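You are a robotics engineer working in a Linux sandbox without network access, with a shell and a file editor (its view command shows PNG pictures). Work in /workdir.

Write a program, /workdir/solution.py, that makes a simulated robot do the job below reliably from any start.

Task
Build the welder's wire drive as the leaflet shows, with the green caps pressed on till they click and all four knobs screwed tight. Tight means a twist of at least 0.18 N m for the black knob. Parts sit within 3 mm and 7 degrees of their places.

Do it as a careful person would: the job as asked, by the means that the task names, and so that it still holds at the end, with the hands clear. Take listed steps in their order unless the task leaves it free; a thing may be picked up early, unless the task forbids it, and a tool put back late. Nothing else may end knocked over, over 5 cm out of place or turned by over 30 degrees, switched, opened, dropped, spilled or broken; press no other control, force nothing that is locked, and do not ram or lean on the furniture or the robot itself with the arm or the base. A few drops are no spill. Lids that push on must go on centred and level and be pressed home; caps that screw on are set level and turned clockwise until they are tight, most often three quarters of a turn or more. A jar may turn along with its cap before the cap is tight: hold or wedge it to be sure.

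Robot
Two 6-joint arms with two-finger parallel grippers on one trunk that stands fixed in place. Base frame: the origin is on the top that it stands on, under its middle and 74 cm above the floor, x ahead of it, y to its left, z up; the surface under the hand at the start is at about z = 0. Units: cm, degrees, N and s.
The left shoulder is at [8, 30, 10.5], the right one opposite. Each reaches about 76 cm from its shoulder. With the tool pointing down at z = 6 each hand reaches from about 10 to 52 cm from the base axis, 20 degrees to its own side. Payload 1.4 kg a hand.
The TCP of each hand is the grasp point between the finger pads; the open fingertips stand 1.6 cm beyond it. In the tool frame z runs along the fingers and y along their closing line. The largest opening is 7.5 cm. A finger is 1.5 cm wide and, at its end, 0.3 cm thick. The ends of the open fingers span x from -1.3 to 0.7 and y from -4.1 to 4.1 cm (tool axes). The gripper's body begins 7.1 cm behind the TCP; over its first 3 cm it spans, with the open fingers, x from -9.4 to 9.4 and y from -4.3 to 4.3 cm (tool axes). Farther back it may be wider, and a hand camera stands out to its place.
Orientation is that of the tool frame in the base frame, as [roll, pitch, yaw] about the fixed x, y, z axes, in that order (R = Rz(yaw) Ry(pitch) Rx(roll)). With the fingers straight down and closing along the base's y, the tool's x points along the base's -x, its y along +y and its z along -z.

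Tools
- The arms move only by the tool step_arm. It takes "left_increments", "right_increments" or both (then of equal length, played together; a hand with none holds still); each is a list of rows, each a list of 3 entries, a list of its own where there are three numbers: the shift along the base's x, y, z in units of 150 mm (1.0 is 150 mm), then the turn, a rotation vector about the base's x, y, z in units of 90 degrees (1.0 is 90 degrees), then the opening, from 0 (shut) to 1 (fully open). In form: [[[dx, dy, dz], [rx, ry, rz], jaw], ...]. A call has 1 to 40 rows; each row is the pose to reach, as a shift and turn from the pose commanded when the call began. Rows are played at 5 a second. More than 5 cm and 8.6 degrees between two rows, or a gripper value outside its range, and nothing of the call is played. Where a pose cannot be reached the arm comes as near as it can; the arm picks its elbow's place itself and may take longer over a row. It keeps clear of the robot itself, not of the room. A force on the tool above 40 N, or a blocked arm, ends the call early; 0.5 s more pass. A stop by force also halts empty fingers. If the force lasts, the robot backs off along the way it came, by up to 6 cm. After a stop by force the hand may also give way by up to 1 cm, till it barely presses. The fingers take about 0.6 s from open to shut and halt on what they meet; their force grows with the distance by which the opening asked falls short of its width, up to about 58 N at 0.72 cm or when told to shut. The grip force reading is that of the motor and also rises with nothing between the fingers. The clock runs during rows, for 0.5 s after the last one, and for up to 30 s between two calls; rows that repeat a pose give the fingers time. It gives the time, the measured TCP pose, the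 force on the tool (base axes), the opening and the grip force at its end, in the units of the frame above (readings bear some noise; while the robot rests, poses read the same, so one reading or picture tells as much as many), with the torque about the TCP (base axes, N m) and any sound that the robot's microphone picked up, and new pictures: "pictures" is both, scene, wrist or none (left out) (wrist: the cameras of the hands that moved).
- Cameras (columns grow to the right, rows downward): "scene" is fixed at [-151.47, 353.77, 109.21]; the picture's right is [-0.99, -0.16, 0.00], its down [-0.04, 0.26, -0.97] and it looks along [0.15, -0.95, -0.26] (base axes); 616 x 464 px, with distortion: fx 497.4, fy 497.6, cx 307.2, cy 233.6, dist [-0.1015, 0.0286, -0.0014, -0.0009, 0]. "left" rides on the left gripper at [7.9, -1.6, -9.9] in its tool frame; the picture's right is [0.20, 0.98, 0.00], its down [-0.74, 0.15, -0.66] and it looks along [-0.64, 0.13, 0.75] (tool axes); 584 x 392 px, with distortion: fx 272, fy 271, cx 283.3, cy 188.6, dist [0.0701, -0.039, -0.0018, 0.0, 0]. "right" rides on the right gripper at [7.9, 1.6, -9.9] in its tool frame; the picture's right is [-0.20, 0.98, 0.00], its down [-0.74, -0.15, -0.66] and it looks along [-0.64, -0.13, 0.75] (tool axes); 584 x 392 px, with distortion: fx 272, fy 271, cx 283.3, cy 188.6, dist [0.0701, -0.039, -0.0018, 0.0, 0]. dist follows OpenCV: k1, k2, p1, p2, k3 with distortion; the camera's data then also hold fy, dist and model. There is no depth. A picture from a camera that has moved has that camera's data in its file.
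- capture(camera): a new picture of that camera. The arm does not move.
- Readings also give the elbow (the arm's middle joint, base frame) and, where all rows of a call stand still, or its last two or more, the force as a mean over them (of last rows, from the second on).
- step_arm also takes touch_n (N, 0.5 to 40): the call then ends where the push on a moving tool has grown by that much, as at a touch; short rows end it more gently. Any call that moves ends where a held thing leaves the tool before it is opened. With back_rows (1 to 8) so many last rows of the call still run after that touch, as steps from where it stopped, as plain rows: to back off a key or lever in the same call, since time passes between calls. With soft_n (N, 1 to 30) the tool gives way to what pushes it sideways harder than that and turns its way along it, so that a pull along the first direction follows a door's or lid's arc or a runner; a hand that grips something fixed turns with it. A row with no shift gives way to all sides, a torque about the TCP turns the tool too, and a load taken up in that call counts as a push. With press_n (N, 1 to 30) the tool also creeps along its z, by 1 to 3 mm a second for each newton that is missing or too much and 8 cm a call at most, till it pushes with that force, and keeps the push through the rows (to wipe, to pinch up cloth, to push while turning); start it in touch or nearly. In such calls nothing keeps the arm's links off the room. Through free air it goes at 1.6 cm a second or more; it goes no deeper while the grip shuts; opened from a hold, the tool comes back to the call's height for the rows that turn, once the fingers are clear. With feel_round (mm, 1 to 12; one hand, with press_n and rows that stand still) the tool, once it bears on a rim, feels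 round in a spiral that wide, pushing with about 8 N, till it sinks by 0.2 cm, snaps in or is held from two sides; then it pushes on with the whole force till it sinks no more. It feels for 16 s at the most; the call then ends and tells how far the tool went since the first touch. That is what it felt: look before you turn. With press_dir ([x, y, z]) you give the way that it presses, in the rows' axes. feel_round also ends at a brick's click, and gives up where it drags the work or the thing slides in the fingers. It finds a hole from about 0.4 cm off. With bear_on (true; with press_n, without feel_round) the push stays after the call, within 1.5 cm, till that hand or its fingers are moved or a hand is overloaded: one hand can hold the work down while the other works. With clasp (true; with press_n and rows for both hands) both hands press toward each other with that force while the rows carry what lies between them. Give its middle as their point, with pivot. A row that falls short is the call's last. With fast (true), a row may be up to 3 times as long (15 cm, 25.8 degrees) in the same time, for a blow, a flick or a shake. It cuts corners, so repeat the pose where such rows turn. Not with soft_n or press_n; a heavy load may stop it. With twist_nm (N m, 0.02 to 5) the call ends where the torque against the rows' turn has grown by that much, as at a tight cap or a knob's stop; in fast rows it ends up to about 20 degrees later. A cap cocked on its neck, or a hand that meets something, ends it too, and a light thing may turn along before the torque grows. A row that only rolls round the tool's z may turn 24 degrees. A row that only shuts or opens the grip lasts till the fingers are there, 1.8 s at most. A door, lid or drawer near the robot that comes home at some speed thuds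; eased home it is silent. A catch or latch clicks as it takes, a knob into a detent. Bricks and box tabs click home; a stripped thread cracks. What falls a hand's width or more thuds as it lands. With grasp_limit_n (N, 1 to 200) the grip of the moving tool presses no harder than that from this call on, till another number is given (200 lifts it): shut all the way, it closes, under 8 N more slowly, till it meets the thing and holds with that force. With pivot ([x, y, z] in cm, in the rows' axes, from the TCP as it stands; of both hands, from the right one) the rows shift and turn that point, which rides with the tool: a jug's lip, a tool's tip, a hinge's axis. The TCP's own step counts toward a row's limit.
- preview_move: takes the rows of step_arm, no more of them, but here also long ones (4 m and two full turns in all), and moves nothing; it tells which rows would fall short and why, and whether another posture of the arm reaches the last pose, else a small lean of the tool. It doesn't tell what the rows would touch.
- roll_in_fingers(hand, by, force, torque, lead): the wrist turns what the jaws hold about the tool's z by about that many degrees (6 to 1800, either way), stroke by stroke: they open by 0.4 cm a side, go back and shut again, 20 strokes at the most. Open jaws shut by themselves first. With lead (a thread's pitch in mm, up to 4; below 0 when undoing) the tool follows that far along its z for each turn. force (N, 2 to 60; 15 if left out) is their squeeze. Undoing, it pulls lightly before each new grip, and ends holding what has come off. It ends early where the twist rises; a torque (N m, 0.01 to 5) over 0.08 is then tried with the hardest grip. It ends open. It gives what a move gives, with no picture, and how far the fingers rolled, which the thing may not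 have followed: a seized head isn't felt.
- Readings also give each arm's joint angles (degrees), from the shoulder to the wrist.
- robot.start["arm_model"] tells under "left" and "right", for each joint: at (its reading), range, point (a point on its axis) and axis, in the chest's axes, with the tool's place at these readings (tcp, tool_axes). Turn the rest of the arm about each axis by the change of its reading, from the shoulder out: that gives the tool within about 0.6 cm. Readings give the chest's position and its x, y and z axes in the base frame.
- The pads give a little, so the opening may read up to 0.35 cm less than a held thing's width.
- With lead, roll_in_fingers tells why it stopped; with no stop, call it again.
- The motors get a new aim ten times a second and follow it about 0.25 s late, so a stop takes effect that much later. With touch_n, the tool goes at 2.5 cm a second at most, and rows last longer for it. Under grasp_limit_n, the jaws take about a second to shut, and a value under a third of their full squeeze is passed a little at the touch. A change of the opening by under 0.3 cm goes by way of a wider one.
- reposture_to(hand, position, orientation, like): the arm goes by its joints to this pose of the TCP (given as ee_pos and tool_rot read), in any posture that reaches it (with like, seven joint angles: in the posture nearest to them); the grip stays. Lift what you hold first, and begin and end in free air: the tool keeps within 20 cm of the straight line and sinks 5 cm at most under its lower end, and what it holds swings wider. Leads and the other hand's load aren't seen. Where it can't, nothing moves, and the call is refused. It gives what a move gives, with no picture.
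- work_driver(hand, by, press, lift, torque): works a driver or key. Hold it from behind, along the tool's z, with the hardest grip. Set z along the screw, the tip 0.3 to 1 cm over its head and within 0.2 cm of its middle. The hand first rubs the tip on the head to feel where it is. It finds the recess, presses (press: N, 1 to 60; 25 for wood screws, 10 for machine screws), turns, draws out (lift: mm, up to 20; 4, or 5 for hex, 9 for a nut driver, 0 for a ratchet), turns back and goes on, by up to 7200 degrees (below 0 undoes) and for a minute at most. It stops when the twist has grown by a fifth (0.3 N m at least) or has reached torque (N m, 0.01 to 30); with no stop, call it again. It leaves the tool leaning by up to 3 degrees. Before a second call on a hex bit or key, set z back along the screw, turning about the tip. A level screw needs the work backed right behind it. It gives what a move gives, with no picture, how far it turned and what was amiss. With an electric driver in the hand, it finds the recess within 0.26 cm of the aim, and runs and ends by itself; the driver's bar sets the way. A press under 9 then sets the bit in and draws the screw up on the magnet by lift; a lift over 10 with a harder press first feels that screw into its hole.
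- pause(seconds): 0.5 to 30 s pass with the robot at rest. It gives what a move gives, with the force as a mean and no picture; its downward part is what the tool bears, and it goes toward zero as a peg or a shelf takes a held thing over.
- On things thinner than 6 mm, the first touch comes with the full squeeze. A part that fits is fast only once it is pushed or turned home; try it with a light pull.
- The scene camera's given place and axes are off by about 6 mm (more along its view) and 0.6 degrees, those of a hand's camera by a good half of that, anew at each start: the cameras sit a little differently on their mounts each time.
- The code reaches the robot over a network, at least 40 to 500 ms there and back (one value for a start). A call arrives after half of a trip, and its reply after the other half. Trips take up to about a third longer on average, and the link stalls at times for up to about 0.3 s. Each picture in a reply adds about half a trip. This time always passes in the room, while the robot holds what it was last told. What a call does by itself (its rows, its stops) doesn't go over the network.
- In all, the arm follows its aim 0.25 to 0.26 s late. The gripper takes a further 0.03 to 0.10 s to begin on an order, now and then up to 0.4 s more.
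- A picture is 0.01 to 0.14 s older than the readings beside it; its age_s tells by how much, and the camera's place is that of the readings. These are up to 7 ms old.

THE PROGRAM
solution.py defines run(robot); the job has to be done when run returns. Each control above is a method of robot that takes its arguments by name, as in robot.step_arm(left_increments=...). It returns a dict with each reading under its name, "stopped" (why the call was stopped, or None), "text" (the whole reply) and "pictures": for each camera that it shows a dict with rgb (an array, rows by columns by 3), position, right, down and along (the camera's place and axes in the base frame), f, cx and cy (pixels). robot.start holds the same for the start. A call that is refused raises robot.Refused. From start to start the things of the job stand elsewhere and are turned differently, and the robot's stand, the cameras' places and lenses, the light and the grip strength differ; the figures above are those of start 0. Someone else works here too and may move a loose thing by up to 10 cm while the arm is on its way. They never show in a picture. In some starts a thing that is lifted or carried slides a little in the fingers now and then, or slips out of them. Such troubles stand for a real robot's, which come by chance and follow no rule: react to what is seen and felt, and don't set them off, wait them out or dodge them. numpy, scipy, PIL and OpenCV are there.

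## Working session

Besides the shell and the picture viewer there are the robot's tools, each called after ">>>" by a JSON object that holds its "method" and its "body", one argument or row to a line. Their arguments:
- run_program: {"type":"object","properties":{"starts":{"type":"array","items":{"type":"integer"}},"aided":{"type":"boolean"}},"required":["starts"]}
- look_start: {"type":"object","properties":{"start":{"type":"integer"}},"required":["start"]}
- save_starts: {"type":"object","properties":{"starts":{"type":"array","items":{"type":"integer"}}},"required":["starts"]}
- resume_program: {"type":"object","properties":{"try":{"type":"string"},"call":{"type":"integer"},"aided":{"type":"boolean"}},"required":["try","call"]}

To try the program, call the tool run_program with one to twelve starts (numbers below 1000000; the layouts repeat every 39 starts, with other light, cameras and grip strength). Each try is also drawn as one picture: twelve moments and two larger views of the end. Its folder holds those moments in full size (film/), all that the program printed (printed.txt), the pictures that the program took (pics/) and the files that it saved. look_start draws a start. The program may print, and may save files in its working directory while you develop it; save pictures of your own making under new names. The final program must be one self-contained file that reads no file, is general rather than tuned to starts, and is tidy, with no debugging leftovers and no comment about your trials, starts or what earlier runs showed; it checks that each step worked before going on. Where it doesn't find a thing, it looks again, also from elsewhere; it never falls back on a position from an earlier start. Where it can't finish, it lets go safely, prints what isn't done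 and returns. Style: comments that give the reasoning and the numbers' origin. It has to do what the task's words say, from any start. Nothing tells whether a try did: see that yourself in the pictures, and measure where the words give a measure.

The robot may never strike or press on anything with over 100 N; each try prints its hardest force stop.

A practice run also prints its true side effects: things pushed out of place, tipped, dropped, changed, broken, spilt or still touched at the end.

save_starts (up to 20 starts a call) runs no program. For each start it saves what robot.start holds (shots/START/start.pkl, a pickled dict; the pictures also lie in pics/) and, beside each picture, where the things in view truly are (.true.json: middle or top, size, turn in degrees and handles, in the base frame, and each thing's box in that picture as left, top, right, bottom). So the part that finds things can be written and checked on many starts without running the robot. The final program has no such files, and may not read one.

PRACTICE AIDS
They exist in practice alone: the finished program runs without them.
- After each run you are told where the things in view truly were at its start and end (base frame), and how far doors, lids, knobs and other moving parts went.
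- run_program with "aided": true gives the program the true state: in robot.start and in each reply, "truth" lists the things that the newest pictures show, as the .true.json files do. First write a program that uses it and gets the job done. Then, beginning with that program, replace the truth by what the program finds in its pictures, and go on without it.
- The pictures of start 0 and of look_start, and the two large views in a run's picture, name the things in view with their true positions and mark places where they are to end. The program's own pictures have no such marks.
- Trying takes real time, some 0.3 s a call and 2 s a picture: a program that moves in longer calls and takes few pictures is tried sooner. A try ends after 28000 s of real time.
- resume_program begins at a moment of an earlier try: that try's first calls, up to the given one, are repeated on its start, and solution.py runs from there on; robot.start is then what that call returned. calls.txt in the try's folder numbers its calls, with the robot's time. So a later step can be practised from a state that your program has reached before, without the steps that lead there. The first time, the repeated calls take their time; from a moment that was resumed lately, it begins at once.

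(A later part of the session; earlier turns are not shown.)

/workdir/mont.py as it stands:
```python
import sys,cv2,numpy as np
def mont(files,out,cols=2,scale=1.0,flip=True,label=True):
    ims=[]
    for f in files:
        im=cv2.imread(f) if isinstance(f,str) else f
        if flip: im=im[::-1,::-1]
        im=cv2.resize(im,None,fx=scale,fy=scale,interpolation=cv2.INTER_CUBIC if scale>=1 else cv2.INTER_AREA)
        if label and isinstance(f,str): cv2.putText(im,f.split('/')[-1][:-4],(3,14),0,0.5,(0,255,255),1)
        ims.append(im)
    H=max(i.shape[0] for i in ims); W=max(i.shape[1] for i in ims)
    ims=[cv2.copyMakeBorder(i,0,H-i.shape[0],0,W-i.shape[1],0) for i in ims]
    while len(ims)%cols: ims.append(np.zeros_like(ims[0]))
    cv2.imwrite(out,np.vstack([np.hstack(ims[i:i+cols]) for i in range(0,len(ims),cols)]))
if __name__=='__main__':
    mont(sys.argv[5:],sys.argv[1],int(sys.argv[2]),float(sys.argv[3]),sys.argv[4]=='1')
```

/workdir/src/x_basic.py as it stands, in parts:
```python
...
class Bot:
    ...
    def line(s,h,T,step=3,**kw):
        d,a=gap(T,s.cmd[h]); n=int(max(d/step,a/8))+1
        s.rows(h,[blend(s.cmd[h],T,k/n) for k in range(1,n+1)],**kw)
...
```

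```bash
cd /workdir; cat > t_log.py <<'E'
exec(open('src/a_geom.py').read())
import pickle,sys
np.set_printoptions(precision=2,suppress=True,linewidth=220,floatmode='fixed',sign=' ')
L,S,st=pickle.load(open(sys.argv[1]+'/log.pkl','rb'))
for l in L[:int(sys.argv[2])]:
    print(l['tag'],l['qc']-L[0]['qc'] if l['tag'][0]!='j' or l['tag']=='jaw' else round((l['qc']-L[0]['qc'])[int(l['tag'][1])],2),l['q']-l['qc'],l['T'][:3,3]-l['cmd'][:3,3],np.round(l['F'],1).tolist(),l['M'])
print(L[0]['real'],L[-1]['real'],L[-1]['t'],[round(s['dt'],1) for s in S],L[100]['real']-L[0]['real'],L[100]['t'])
E
ls runs; python3 t_log.py runs/*5_start2 112;  python3 t_log.py runs/*_start12 0
```

```text
002_start1
004_start2
005_start12
005_start2
rep [ 0.00  0.00  0.00  0.00  0.00  0.00] [ 0.24  0.70 -0.81  0.81 -0.20  0.33] [-0.02  0.20  0.02] [2.0, 0.7, 0.5] [ 0.03  0.05 -0.02]
hold [ 0.00  0.00  0.00  0.00  0.00  0.00] [ 0.14  0.40 -0.21  0.31 -0.20  0.23] [-0.08  0.14 -0.10] [0.8, 0.5, -0.4] [-0.01  0.00 -0.03]
hold [ 0.00  0.00  0.00  0.00  0.00  0.00] [ 0.14  0.40 -0.11  0.31 -0.20  0.23] [-0.08  0.13 -0.09] [1.4, 0.7, 0.4] [ 0.01  0.01 -0.01]
j0 0.21 [ 0.03  0.40 -0.21  0.31 -0.20  0.33] [-0.08  0.08 -0.09] [0.4, 0.0, -0.7] [ 0.00  0.01  0.01]
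j0 0.42 [ 0.02  0.30 -0.11  0.31 -0.20  0.13] [-0.08  0.10 -0.06] [5.3, -1.0, 1.6] [ 0.02  0.01  0.01]
j0 0.7 [-0.16  0.30 -0.21  0.31 -0.20  0.13] [-0.07 -0.03 -0.08] [-0.2, 0.5, -0.2] [-0.03  0.04  0.01]
j0 1.05 [-0.21  0.10 -0.11  0.11 -0.20  0.13] [ 0.00 -0.00 -0.03] [-2.6, -1.4, -1.8] [ 0.01  0.05  0.04]
j0 1.4 [-0.06  0.10 -0.11  0.11 -0.10  0.13] [-0.03 -0.04 -0.03] [0.3, -0.3, 1.1] [ 0.00  0.02  0.02]
j0 1.75 [-0.21  0.10 -0.11  0.21 -0.10  0.03] [-0.07 -0.06 -0.02] [-0.6, -0.9, -0.2] [-0.03 -0.01 -0.01]
j0 1.54 [-0.00  0.10 -0.11  0.21 -0.10  0.03] [-0.07  0.01 -0.02] [0.4, -0.8, -0.6] [-0.02  0.02  0.00]
j0 1.33 [ 0.11  0.10 -0.11  0.21 -0.10 -0.07] [-0.07  0.04 -0.02] [-0.3, 0.1, 0.7] [-0.02  0.01 -0.02]
j0 1.12 [ 0.12  0.10 -0.11  0.21 -0.10 -0.17] [-0.06  0.05 -0.01] [0.2, 1.3, 0.3] [ 0.02  0.05 -0.05]
j0 0.91 [ 0.03  0.10 -0.11  0.21 -0.10  0.03] [-0.06  0.04 -0.03] [-0.8, 1.0, -0.4] [-0.05 -0.02 -0.06]
j0 0.7 [ 0.14  0.10 -0.11  0.11 -0.10 -0.07] [-0.05  0.08  0.00] [2.0, -0.6, 1.3] [ 0.01  0.05  0.02]
j0 0.42 [ 0.02  0.10 -0.11  0.21 -0.10 -0.07] [-0.05  0.01 -0.02] [-0.3, 0.8, -1.1] [-0.01  0.00 -0.01]
j0 0.14 [ 0.10  0.10 -0.11  0.21 -0.10 -0.07] [-0.05  0.04 -0.01] [-1.8, 0.0, -0.6] [ 0.03  0.03 -0.03]
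j0 -0.21 [ 0.05  0.10 -0.11  0.11 -0.10 -0.07] [-0.03  0.07 -0.01] [2.8, 0.0, 1.0] [-0.04  0.03 -0.04]
j0 -0.7 [ 0.14  0.10 -0.11  0.21 -0.10 -0.07] [-0.07  0.08 -0.03] [-1.3, 0.2, -0.5] [ 0.00  0.00  0.03]
j0 -0.0 [-0.16  0.10 -0.11  0.21 -0.10  0.03] [-0.04 -0.09 -0.02] [-0.2, -0.2, -0.9] [ 0.04  0.00 -0.01]
j1 0.21 [-0.16 -0.11 -0.11  0.11 -0.10  0.03] [-0.02 -0.10  0.06] [-1.5, -0.6, -0.7] [ 0.03 -0.02  0.02]
j1 0.42 [-0.16 -0.32 -0.11  0.11 -0.10  0.03] [-0.04 -0.09  0.15] [-0.1, 0.2, -0.4] [-0.04  0.01 -0.05]
j1 0.7 [ 0.04 -0.20 -0.11  0.11 -0.10  0.13] [-0.05  0.03  0.14] [-3.1, -0.9, -0.6] [-0.04 -0.01  0.05]
j1 1.05 [ 0.04 -0.35 -0.01  0.01 -0.00  0.13] [-0.08  0.00  0.13] [-0.3, -0.5, -0.3] [ 0.02  0.04  0.03]
j1 1.4 [-0.26 -0.20 -0.01  0.11 -0.20  0.03] [-0.11 -0.08  0.08] [-3.0, 0.4, -1.4] [-0.02 -0.02 -0.05]
j1 1.75 [ 0.04 -0.35 -0.01  0.01 -0.10  0.03] [-0.03  0.01  0.14] [-2.3, -0.9, -0.5] [-0.01  0.04  0.02]
j1 1.54 [-0.16 -0.24 -0.01  0.11 -0.20  0.03] [-0.07 -0.02  0.09] [1.1, -0.2, 0.5] [-0.01  0.00  0.04]
j1 1.33 [-0.06  0.07 -0.01  0.21 -0.10  0.03] [-0.12  0.00  0.00] [-2.5, -0.9, -2.3] [ 0.04 -0.04  0.04]
j1 1.12 [-0.06  0.28 -0.11  0.21 -0.10  0.03] [-0.06  0.00 -0.06] [-1.9, -0.4, -0.6] [-0.01 -0.05  0.01]
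j1 0.91 [-0.26  0.19 -0.01  0.01 -0.20  0.03] [-0.03 -0.08 -0.06] [-3.1, 0.4, -2.7] [-0.04 -0.05 -0.08]
j1 0.7 [-0.06  0.30  0.09 -0.09 -0.10  0.03] [ 0.03 -0.01 -0.17] [0.1, -0.4, 0.1] [ 0.03 -0.01 -0.01]
j1 0.42 [-0.16  0.28  0.09 -0.09 -0.00 -0.07] [ 0.03 -0.11 -0.17] [4.8, 0.7, 1.8] [ 0.00 -0.09 -0.03]
j1 0.14 [ 0.04  0.26  0.09 -0.19 -0.10  0.13] [ 0.04  0.01 -0.16] [3.7, 0.7, 0.8] [ 0.05 -0.05  0.01]
j1 -0.21 [-0.16  0.61  0.09 -0.19 -0.10  0.03] [ 0.08 -0.08 -0.30] [2.4, 1.0, -0.1] [ 0.00 -0.01 -0.01]
j1 -0.7 [ 0.14  0.40 -0.11 -0.19 -0.00  0.13] [ 0.11  0.02 -0.16] [3.8, -0.8, 1.7] [ 0.04  0.04  0.10]
j1 0.0 [ 0.14 -0.20 -0.11 -0.09 -0.00  0.13] [ 0.04  0.02  0.10] [-1.2, -0.1, -1.1] [-0.01 -0.03  0.02]
j2 0.21 [ 0.04 -0.20 -0.12 -0.09 -0.00  0.13] [ 0.07  0.01  0.12] [-0.3, 1.3, 0.6] [ 0.01  0.01  0.02]
j2 0.42 [ 0.14  0.00 -0.23  0.01 -0.00  0.13] [ 0.06  0.04  0.08] [-5.0, -0.6, -2.5] [ 0.05 -0.06  0.04]
j2 0.7 [ 0.14  0.00 -0.01  0.01 -0.00  0.03] [-0.02  0.06 -0.02] [-3.0, -1.3, -1.8] [ 0.07 -0.07 -0.02]
j2 1.05 [ 0.14  0.00 -0.36 -0.09 -0.10  0.03] [ 0.17  0.09  0.09] [1.7, -0.3, 0.4] [ 0.01  0.01  0.02]
j2 1.4 [-0.16  0.00 -0.11  0.01 -0.10  0.03] [ 0.00 -0.04 -0.01] [0.7, 0.3, 1.9] [-0.05 -0.09 -0.02]
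j2 1.75 [ 0.04  0.00 -0.16 -0.09 -0.10  0.03] [ 0.07  0.00  0.01] [1.1, -0.4, 0.9] [ 0.00  0.01  0.00]
j2 1.54 [ 0.04  0.00  0.05 -0.09 -0.20  0.03] [-0.00  0.04 -0.05] [0.4, -0.5, -0.8] [-0.02  0.02  0.01]
j2 1.33 [ 0.04  0.10 -0.14  0.01 -0.10  0.03] [ 0.01  0.02 -0.01] [-0.9, -0.6, -0.3] [-0.05  0.00 -0.03]
j2 1.12 [-0.16  0.10 -0.03 -0.09 -0.10  0.03] [ 0.04 -0.05 -0.04] [-3.1, 1.3, -1.3] [-0.02  0.02 -0.05]
j2 0.91 [-0.06  0.20 -0.12  0.11 -0.10  0.03] [ 0.04  0.00 -0.05] [-1.0, -0.2, -0.7] [ 0.00 -0.04  0.02]
j2 0.7 [-0.06  0.20 -0.11  0.01 -0.00  0.23] [ 0.06 -0.04 -0.05] [-0.7, 0.8, 1.8] [-0.03  0.07 -0.03]
j2 0.42 [-0.06  0.20 -0.03  0.01 -0.10  0.23] [ 0.03 -0.03 -0.11] [1.2, 0.2, 0.9] [-0.04  0.01  0.02]
j2 0.14 [-0.16  0.30 -0.15  0.21 -0.00  0.13] [-0.05 -0.08 -0.08] [-1.6, 0.3, -1.4] [ 0.03 -0.02 -0.05]
j2 -0.21 [-0.16  0.10  0.10 -0.09  0.10  0.23] [-0.01 -0.08 -0.10] [-1.7, 0.8, -0.8] [ 0.07  0.03 -0.06]
j2 -0.7 [-0.16  0.00  0.19  0.01 -0.10  0.13] [-0.06 -0.05 -0.10] [4.1, -0.5, 1.3] [-0.05  0.01 -0.06]
j2 0.0 [ 0.14  0.10 -0.31  0.01  0.10  0.23] [ 0.13  0.03  0.08] [1.0, -0.4, 0.4] [-0.01 -0.05 -0.02]
j3 0.45 [-0.16  0.10 -0.11 -0.14 -0.10  0.13] [ 0.10 -0.03 -0.02] [-0.1, 0.5, -0.3] [-0.04 -0.02 -0.04]
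j3 0.9 [ 0.14  0.00 -0.01 -0.29 -0.00  0.13] [ 0.14  0.05 -0.03] [2.2, 0.2, 1.0] [ 0.01 -0.04  0.04]
j3 1.5 [ 0.04  0.10 -0.01 -0.19 -0.10 -0.07] [ 0.08  0.03 -0.05] [-0.9, 0.0, -1.2] [ 0.01 -0.05  0.03]
j3 2.25 [-0.16  0.10 -0.01 -0.34 -0.10 -0.07] [ 0.15 -0.06 -0.07] [-0.4, 1.2, -0.1] [ 0.00  0.01 -0.07]
j3 3.0 [-0.16  0.10 -0.11 -0.19  0.10  0.03] [ 0.11 -0.08 -0.03] [-4.4, 1.1, -2.5] [ 0.03 -0.09  0.05]
j3 3.75 [ 0.04  0.10 -0.11 -0.14 -0.00 -0.07] [ 0.04  0.01 -0.04] [-0.9, -0.6, -0.6] [ 0.00 -0.06  0.05]
j3 3.3 [-0.06  0.20 -0.11  0.31 -0.10 -0.07] [-0.05 -0.04 -0.00] [-0.8, 0.3, 0.0] [-0.06 -0.04  0.01]
j3 2.85 [-0.06  0.10 -0.11  0.16 -0.00 -0.07] [-0.03 -0.07  0.01] [-1.7, 0.3, -0.5] [ 0.02  0.00 -0.06]
j3 2.4 [ 0.14  0.10 -0.11  0.41 -0.00 -0.07] [-0.09  0.02  0.06] [3.5, -0.7, 1.0] [ 0.03  0.06  0.02]
j3 1.95 [ 0.14  0.10 -0.11  0.46 -0.00 -0.07] [-0.15  0.02  0.04] [-0.3, 0.2, -0.1] [ 0.02  0.02 -0.01]
j3 1.5 [ 0.14  0.10 -0.21  0.71 -0.00 -0.07] [-0.25  0.02  0.06] [-1.0, -0.2, -0.5] [ 0.01  0.01 -0.01]
j3 0.9 [ 0.14  0.10 -0.11  0.41 -0.10 -0.07] [-0.15  0.09 -0.00] [-4.7, -1.4, -3.1] [ 0.03  0.02  0.08]
j3 0.3 [ 0.14  0.30 -0.41  0.81 -0.00 -0.07] [-0.18  0.03  0.10] [-1.9, 0.5, -1.9] [ 0.02 -0.01  0.01]
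j3 -0.45 [ 0.04  0.20 -0.21  0.26 -0.10 -0.07] [-0.05  0.00 -0.01] [4.3, 0.9, 1.5] [-0.01  0.04  0.01]
j3 -1.5 [-0.06  0.20 -0.21  0.51 -0.00 -0.07] [-0.12 -0.04  0.02] [-1.1, 0.5, -0.5] [-0.02  0.03  0.03]
j3 -0.0 [ 0.04  0.20 -0.21  0.01 -0.00 -0.07] [ 0.06 -0.01 -0.05] [-0.4, -0.1, -0.9] [ 0.03  0.05 -0.02]
j4 0.45 [ 0.14  0.20 -0.21  0.01  0.05  0.03] [ 0.07  0.04 -0.02] [-0.7, -1.2, -0.8] [ 0.00 -0.02 -0.01]
j4 0.9 [ 0.14  0.20 -0.21 -0.09 -0.00  0.13] [ 0.09  0.07 -0.02] [1.1, 0.5, 1.2] [ 0.02 -0.01  0.00]
j4 1.5 [-0.06  0.20 -0.21 -0.09 -0.20  0.03] [ 0.10  0.04 -0.04] [0.0, 0.2, 1.5] [ 0.04  0.01 -0.03]
j4 2.25 [ 0.24  0.10 -0.21 -0.09 -0.45  0.13] [ 0.12  0.18  0.01] [4.5, -0.9, 2.0] [ 0.07  0.03  0.06]
j4 3.0 [ 0.14  0.10 -0.11 -0.09 -0.40  0.13] [ 0.06  0.16 -0.01] [4.5, -0.3, 1.3] [ 0.03  0.05  0.04]
j4 3.75 [-0.06  0.10 -0.11  0.01 -0.35  0.03] [ 0.02  0.05 -0.03] [0.7, 0.0, 0.5] [ 0.01  0.03 -0.01]
j4 3.3 [ 0.04  0.20 -0.11  0.11 -0.00  0.03] [ 0.01 -0.02 -0.04] [-0.1, 0.0, -0.5] [-0.02 -0.01  0.01]
j4 2.85 [-0.06  0.10 -0.11  0.01 -0.05 -0.07] [ 0.03 -0.01 -0.01] [1.0, 0.9, -0.3] [ 0.00  0.03  0.02]
j4 2.4 [-0.06  0.10 -0.11  0.01  0.10 -0.07] [ 0.02 -0.08 -0.02] [0.8, 0.4, 0.6] [-0.02  0.04 -0.04]
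j4 1.95 [-0.16  0.10 -0.11 -0.09  0.05 -0.17] [ 0.05 -0.11 -0.04] [0.8, -0.4, 0.4] [-0.01  0.04  0.01]
j4 1.5 [-0.16  0.10 -0.11  0.01  0.10 -0.17] [ 0.02 -0.13 -0.07] [0.0, -0.5, -0.6] [-0.06  0.03 -0.05]
j4 0.9 [ 0.14  0.10 -0.11  0.01  0.40  0.03] [ 0.01 -0.06 -0.04] [1.2, 0.4, 0.2] [-0.01 -0.01  0.02]
j4 0.3 [ 0.14  0.20 -0.21  0.41  0.30  0.03] [-0.05 -0.03  0.02] [-5.2, -0.5, -2.4] [-0.08 -0.11  0.05]
j4 -0.45 [ 0.04  0.20 -0.31  0.21  0.25 -0.17] [-0.00 -0.10  0.01] [-1.2, -0.7, -0.9] [ 0.02  0.02  0.00]
j4 -1.5 [ 0.14  0.10 -0.21  0.11  0.40 -0.07] [ 0.03 -0.07  0.02] [2.0, 0.0, 1.2] [-0.01 -0.01  0.01]
j4 0.0 [ 0.04  0.20 -0.31  0.21 -0.10  0.03] [ 0.03  0.05  0.03] [-0.3, -0.6, -0.6] [ 0.03  0.01  0.02]
j5 0.45 [ 0.04  0.20 -0.21  0.21 -0.20 -0.12] [ 0.04  0.03  0.03] [0.6, -0.2, 0.4] [ 0.00 -0.01  0.01]
j5 0.9 [-0.06  0.20 -0.21  0.21 -0.20 -0.37] [ 0.04 -0.01  0.03] [0.7, -0.4, 0.5] [ 0.02  0.00 -0.01]
j5 1.5 [-0.06  0.20 -0.21  0.21 -0.20 -0.37] [ 0.04 -0.04  0.03] [0.5, 0.2, 0.4] [ 0.00 -0.03  0.07]
j5 2.25 [-0.06  0.20 -0.21  0.21 -0.20 -0.42] [ 0.01 -0.03  0.01] [-0.9, 0.0, 0.2] [-0.02  0.00  0.04]
j5 3.0 [-0.06  0.20 -0.21  0.11 -0.20 -0.47] [ 0.02 -0.03  0.03] [-0.1, -0.3, -0.2] [ 0.02 -0.01  0.03]
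j5 3.75 [ 0.04  0.20 -0.21  0.21 -0.20 -0.52] [ 0.02  0.00  0.02] [-0.5, -0.8, -0.4] [ 0.04 -0.01  0.00]
j5 3.3 [ 0.04  0.20 -0.21  0.21 -0.20 -0.07] [ 0.02  0.03  0.02] [-0.3, -0.9, -0.4] [ 0.01 -0.01  0.03]
j5 2.85 [-0.06  0.20 -0.31  0.21 -0.20 -0.22] [-0.01 -0.01  0.01] [-1.6, -0.8, -1.1] [-0.05  0.00 -0.05]
j5 2.4 [-0.06  0.20 -0.21  0.21 -0.20  0.33] [ 0.01  0.07  0.01] [-0.5, 0.5, 1.1] [ 0.00  0.01  0.00]
j5 1.95 [-0.06  0.20 -0.21  0.21 -0.10  0.08] [-0.00  0.04  0.01] [-0.7, -0.4, -0.7] [-0.01 -0.02 -0.05]
j5 1.5 [ 0.04  0.20 -0.31  0.21 -0.20  0.23] [-0.00  0.09  0.01] [-1.1, 0.3, -0.7] [ 0.01  0.01  0.00]
j5 0.9 [ 0.04  0.20 -0.31  0.11 -0.20  0.03] [ 0.04  0.07  0.01] [-2.2, 0.4, -0.6] [ 0.05 -0.02 -0.02]
j5 0.3 [-0.16  0.10 -0.21  0.21 -0.20  0.33] [ 0.02 -0.02  0.03] [3.4, 0.6, 0.9] [ 0.02  0.01 -0.08]
j5 -0.45 [-0.06  0.20 -0.31  0.21 -0.20  0.28] [ 0.04  0.04  0.01] [-0.7, -1.3, -0.2] [-0.02 -0.01 -0.05]
j5 -1.5 [ 0.14  0.10 -0.21  0.11 -0.20  0.23] [ 0.05  0.10  0.01] [0.4, -0.9, 0.7] [ 0.01  0.00 -0.02]
j5 -0.0 [-0.06  0.20 -0.31  0.21 -0.20 -0.37] [ 0.03 -0.01  0.01] [-1.2, 0.3, -0.8] [ 0.01  0.00  0.02]
dither [-0.23  2.07 -3.89  1.82  0.00 -0.23] [ 0.17  0.13 -0.12  0.09 -0.00 -0.14] [ 0.01  0.09 -0.02] [-1.5, 0.2, -0.5] [ 0.01 -0.08  0.02]
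dither [-1.51  1.04 -0.72 -0.32  0.00 -1.51] [ 0.15  0.16 -0.08  0.13 -0.10 -0.06] [-0.06  0.09 -0.07] [-3.2, 0.1, -2.0] [ 0.02 -0.05  0.04]
dither [ 1.70 -1.48  3.07 -1.59 -0.00  1.70] [-0.06  0.08 -0.08  0.00 -0.20 -0.07] [ 0.00  0.01  0.00] [-0.5, -0.4, -0.6] [-0.01 -0.01  0.03]
dither [ 0.62 -0.27 -0.69  0.96 -0.00  0.62] [ 0.12  0.07 -0.01 -0.15 -0.00  0.21] [ 0.05  0.06 -0.03] [1.2, 0.0, 0.3] [ 0.02  0.04  0.02]
dither [-0.30  1.14 -3.47  2.33  0.00 -0.30] [ 0.14  0.06  0.07 -0.22 -0.00 -0.07] [ 0.04  0.03 -0.07] [2.5, -0.2, 1.1] [ 0.00  0.04  0.01]
view [-11.04 -18.72  18.55   5.07   0.96 -21.00] [ 0.38  0.42 -0.46 -0.06 -0.16  0.43] [ 0.25  0.12  0.02] [0.9, 0.3, 0.4] [ 0.01 -0.02  0.02]
view [ -9.35 -10.15  10.82   4.26   0.81 -19.32] [-0.21 -0.15  0.18  0.25 -0.12 -0.25] [-0.18 -0.03  0.01] [-1.2, -0.6, -0.7] [-0.02  0.02  0.04]
view [ -8.11  -1.53   1.69   4.79   0.71 -18.08] [-0.35 -0.17  0.21 -0.38 -0.01 -0.39] [ 0.02 -0.20 -0.06] [-1.6, -0.2, -1.0] [ 0.01 -0.03  0.05]
view [ -7.15   7.27  -6.74   4.44   0.62 -17.13] [-0.31 -0.27  0.34 -0.22  0.07 -0.34] [-0.04 -0.18 -0.01] [-1.7, 0.0, -1.2] [ 0.00 -0.03  0.00]
view [ -6.50  14.58 -14.88   3.28   0.34 -16.49] [-0.07  0.02 -0.03  0.23  0.16 -0.28] [-0.14 -0.14 -0.01] [0.0, 0.0, 0.1] [-0.05 -0.01  0.00]
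view [ 2.13 -8.53  9.23  4.30 -0.18  2.12] [-0.09  0.43 -0.33 -0.19  0.18 -0.09] [ 0.25 -0.09 -0.10] [1.4, -0.4, 0.3] [-0.01 -0.01  0.03]
view [-19.69  -5.63   6.16   4.18   1.69 -39.62] [ 0.12  0.03  0.33 -0.17 -0.19  0.45] [-0.01  0.12 -0.13] [-1.3, 0.6, -0.5] [ 0.00 -0.03 -0.01]
view [-4.28 -6.17  7.98 -1.81  0.00 65.72] [-0.38  0.27 -0.19  0.12 -0.00 -0.29] [-0.01 -0.18 -0.04] [2.8, 0.4, 0.0] [-0.08 -0.01 -0.03]
1798024993.5498595 1798025108.1390808 162.3 [0.9, 0.6, 0.5, 0.8, 0.6, 0.5, 0.6, 0.9, 0.7, 0.9, 0.6, 0.8, 0.6, 0.6, 1.2, 0.6, 1.3, 0.5, 0.5, 0.6, 0.6] 60.854575634002686 90.9
1798024996.2236516 1798025126.5865343 198.6 [1.1, 1.1, 0.8, 0.7, 0.7, 0.9, 0.7, 0.8, 1.0, 0.8, 1.0, 0.7, 0.6, 0.9, 1.0, 0.9, 0.7, 0.6, 0.9, 0.6, 0.8] 71.91165590286255 115.0
```

```bash
cd /workdir; python3 - <<'E'
import pickle,cv2
from mont import mont
L,S,st=pickle.load(open('runs/005_start2/log.pkl','rb'))
ims=[]
for i,s in enumerate(S):
    im=s['pic']['rgb'][::-1,::-1,::-1].copy(); cv2.putText(im,str(i),(5,20),0,0.7,(0,255,255),2); ims.append(im)
mont(ims[:9],'/tmp/a.png',3,1,flip=False)
mont(ims[9:],'/tmp/b.png',3,1,flip=False)
E
```

```text
(no output)
```

View /tmp/a.png

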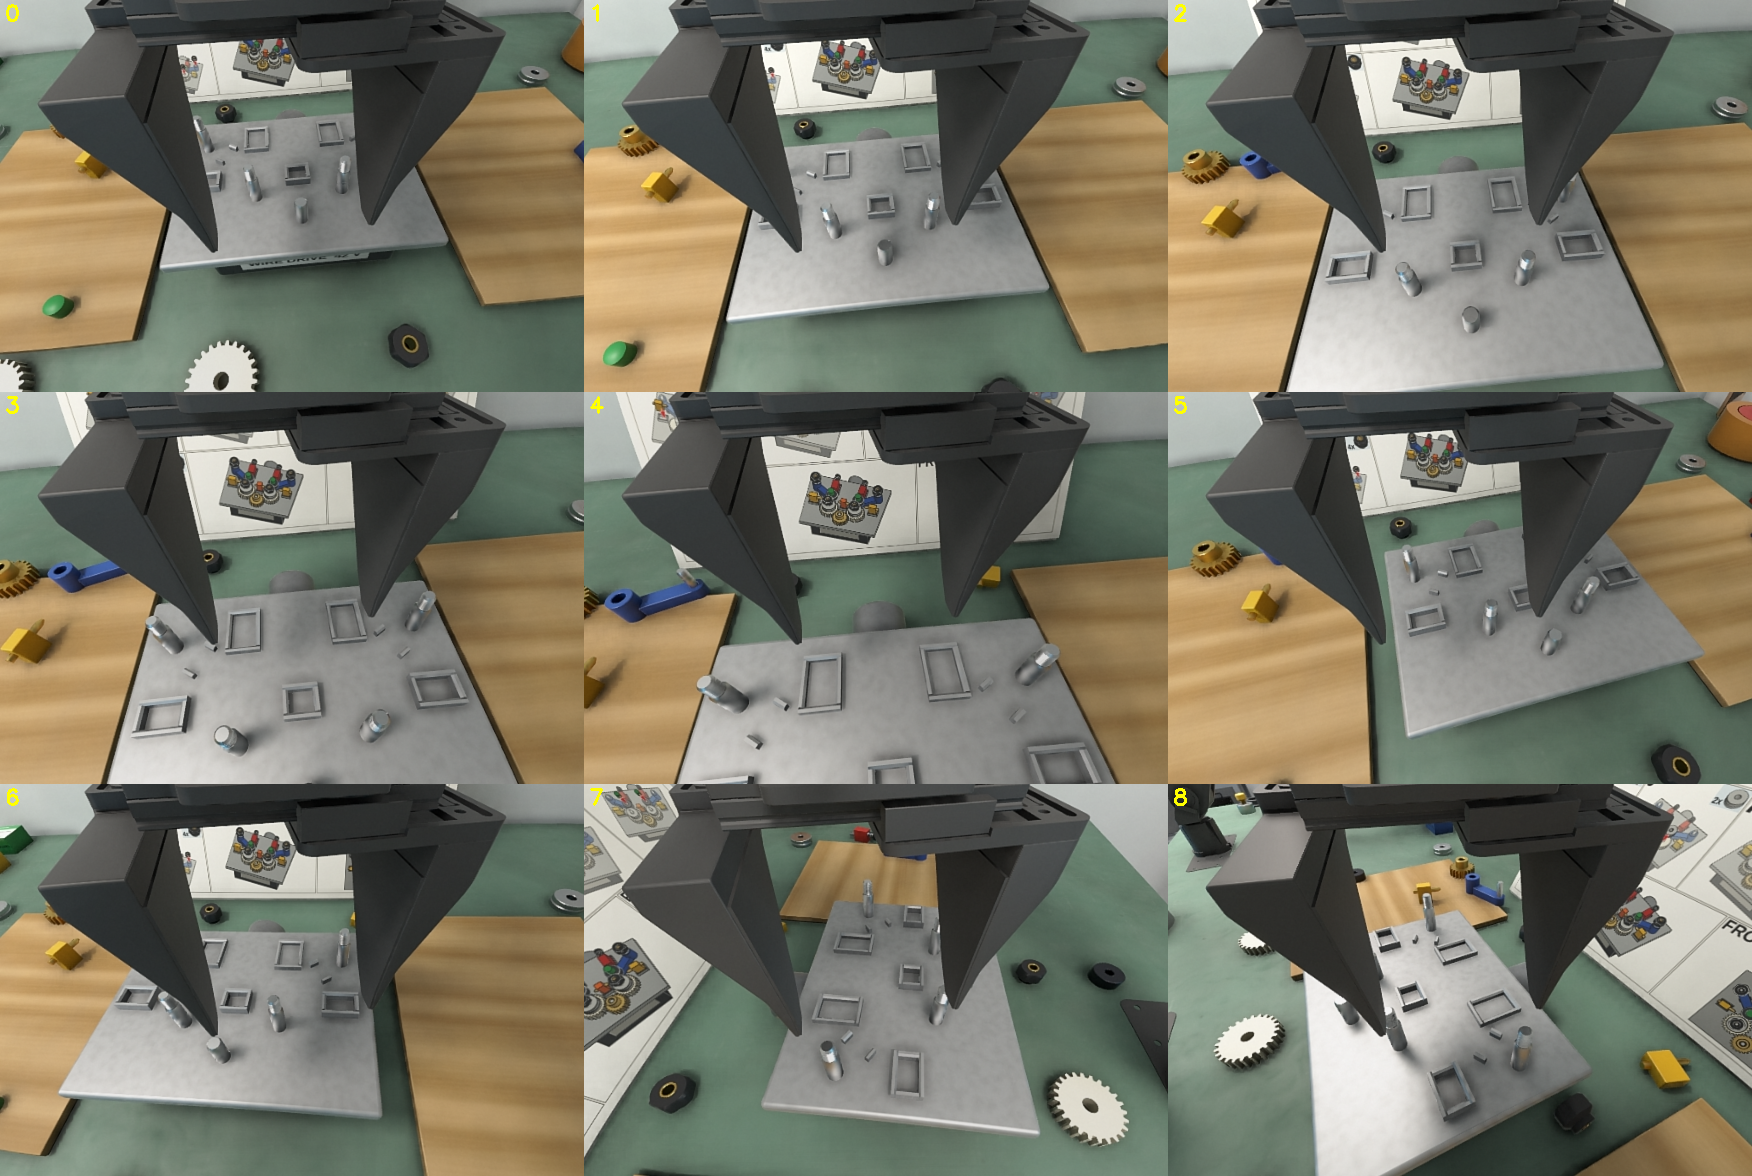

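View /tmp/b.png

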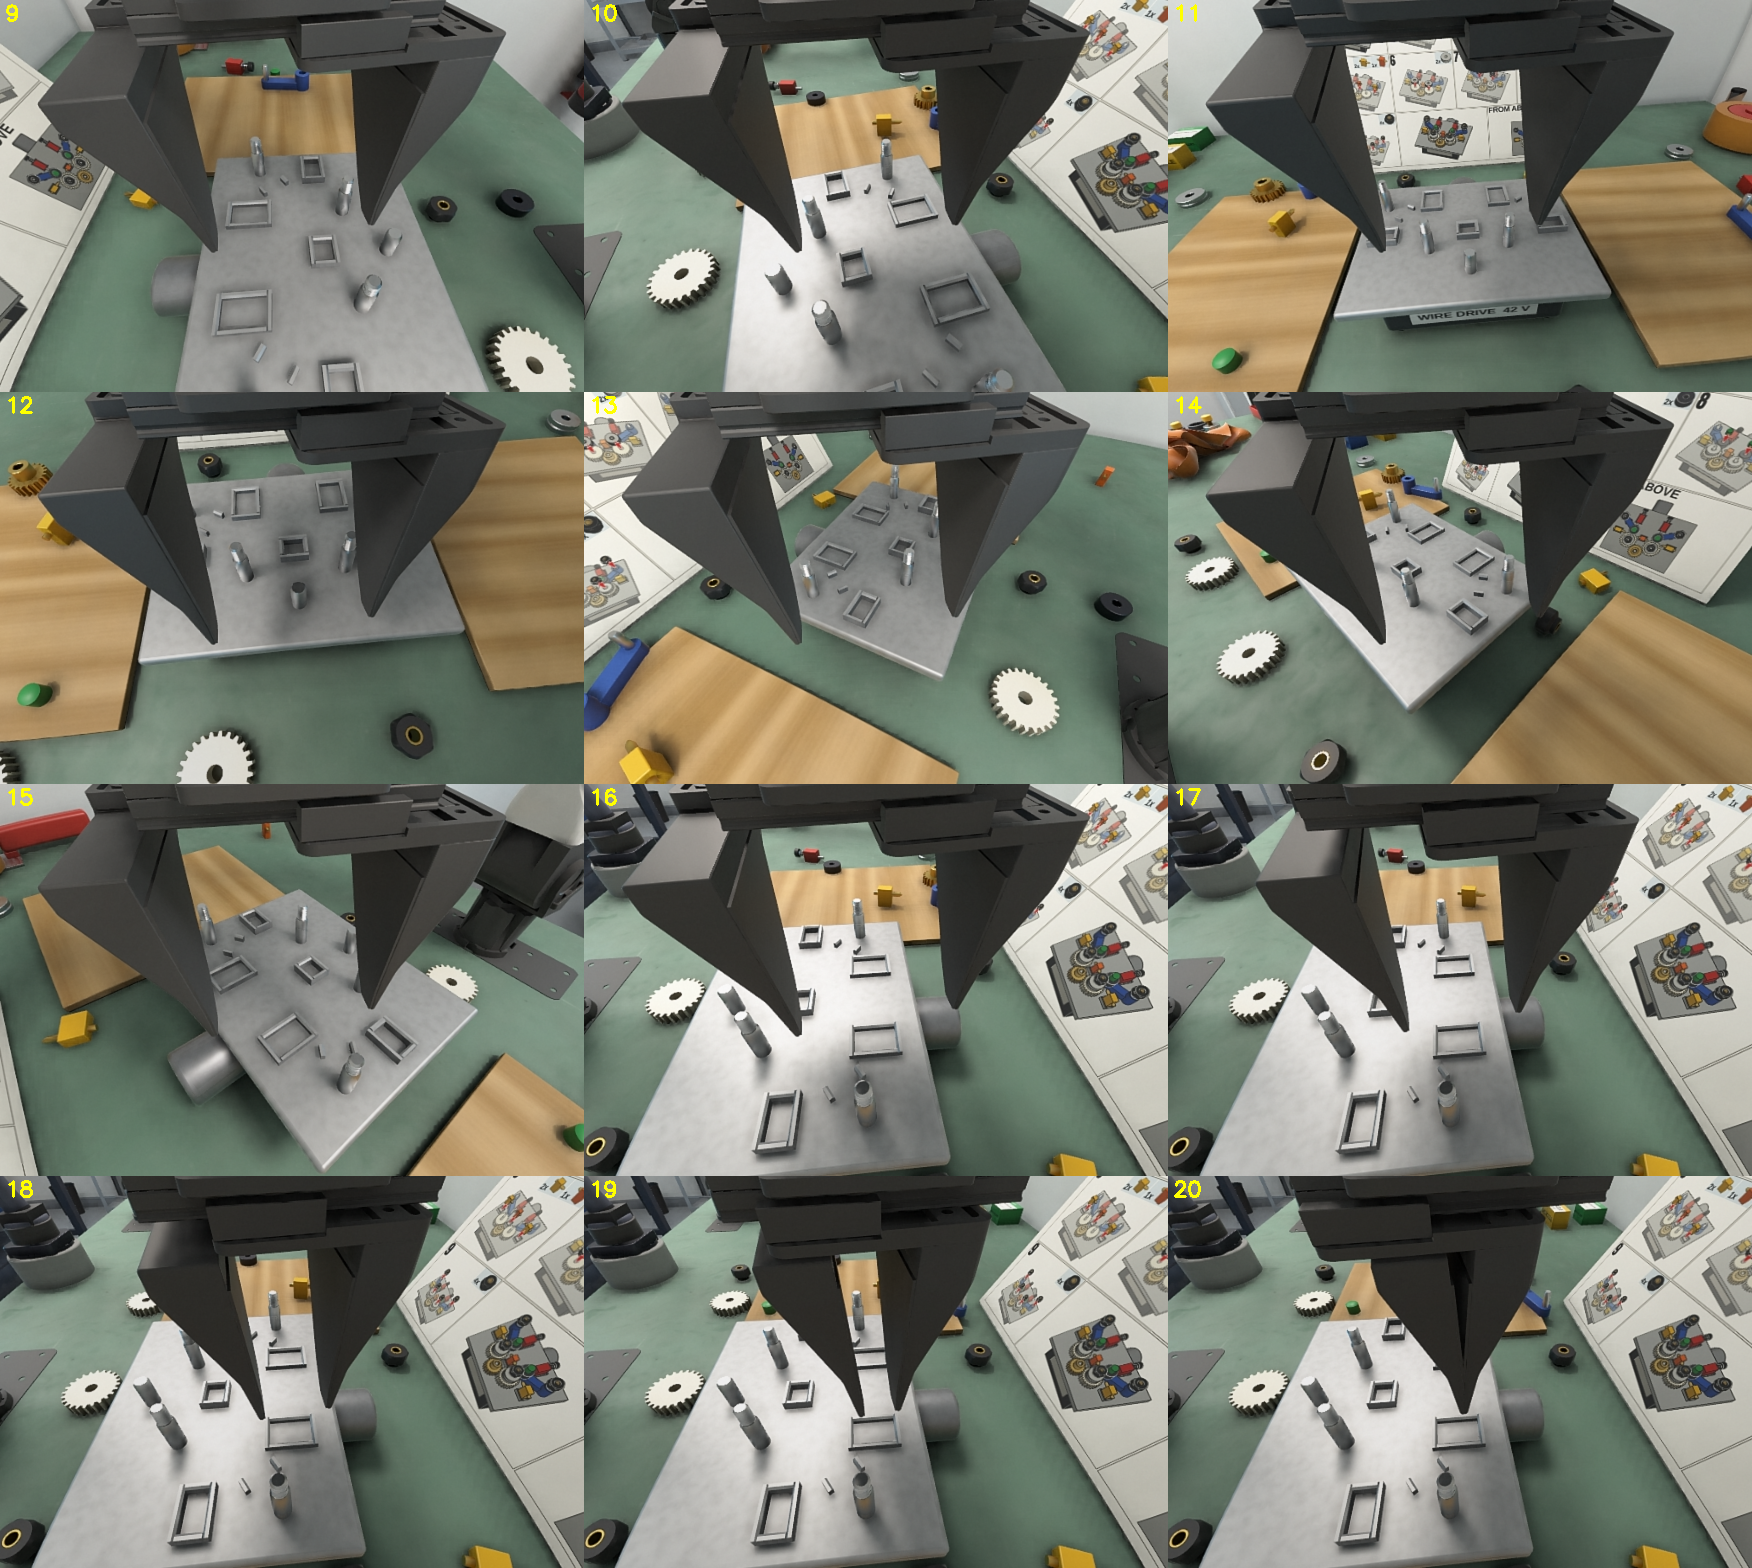

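```bash
cd /workdir; cat > viz.py <<'E'
import cv2,numpy as np
def crop(rgb,x0,y0,x1,y1,s,grid=20,flip=True):
    """coords are in the flipped picture"""
    im=rgb[::-1,::-1,::-1] if flip else rgb[:,:,::-1]
    im=cv2.resize(np.ascontiguousarray(im[y0:y1,x0:x1]),None,fx=s,fy=s,interpolation=cv2.INTER_CUBIC)
    if grid:
        for x in range((x0+grid-1)//grid*grid,x1,grid):
            u=int((x-x0+.5)*s); cv2.line(im,(u,0),(u,8),(0,255,255),1); cv2.putText(im,str(x),(u-12,20),0,0.4,(0,0,255),1)
            for y in range((y0+grid-1)//grid*grid,y1,grid):
                v=int((y-y0+.5)*s); cv2.circle(im,(u,v),1,(0,0,255),-1)
        for y in range((y0+grid-1)//grid*grid,y1,grid):
            v=int((y-y0+.5)*s); cv2.putText(im,str(y),(2,v+4),0,0.4,(0,0,255),1)
    return im
E
python3 - <<'E'
import pickle,cv2
from viz import crop
L,S,st=pickle.load(open('runs/005_start2/log.pkl','rb'))
cv2.imwrite('/tmp/a.png',crop(S[3]['pic']['rgb'],110,170,490,392,4.5))
cv2.imwrite('/tmp/b.png',crop(S[15]['pic']['rgb'],150,90,490,392,4.5))
E
```

```text
(no output)
```

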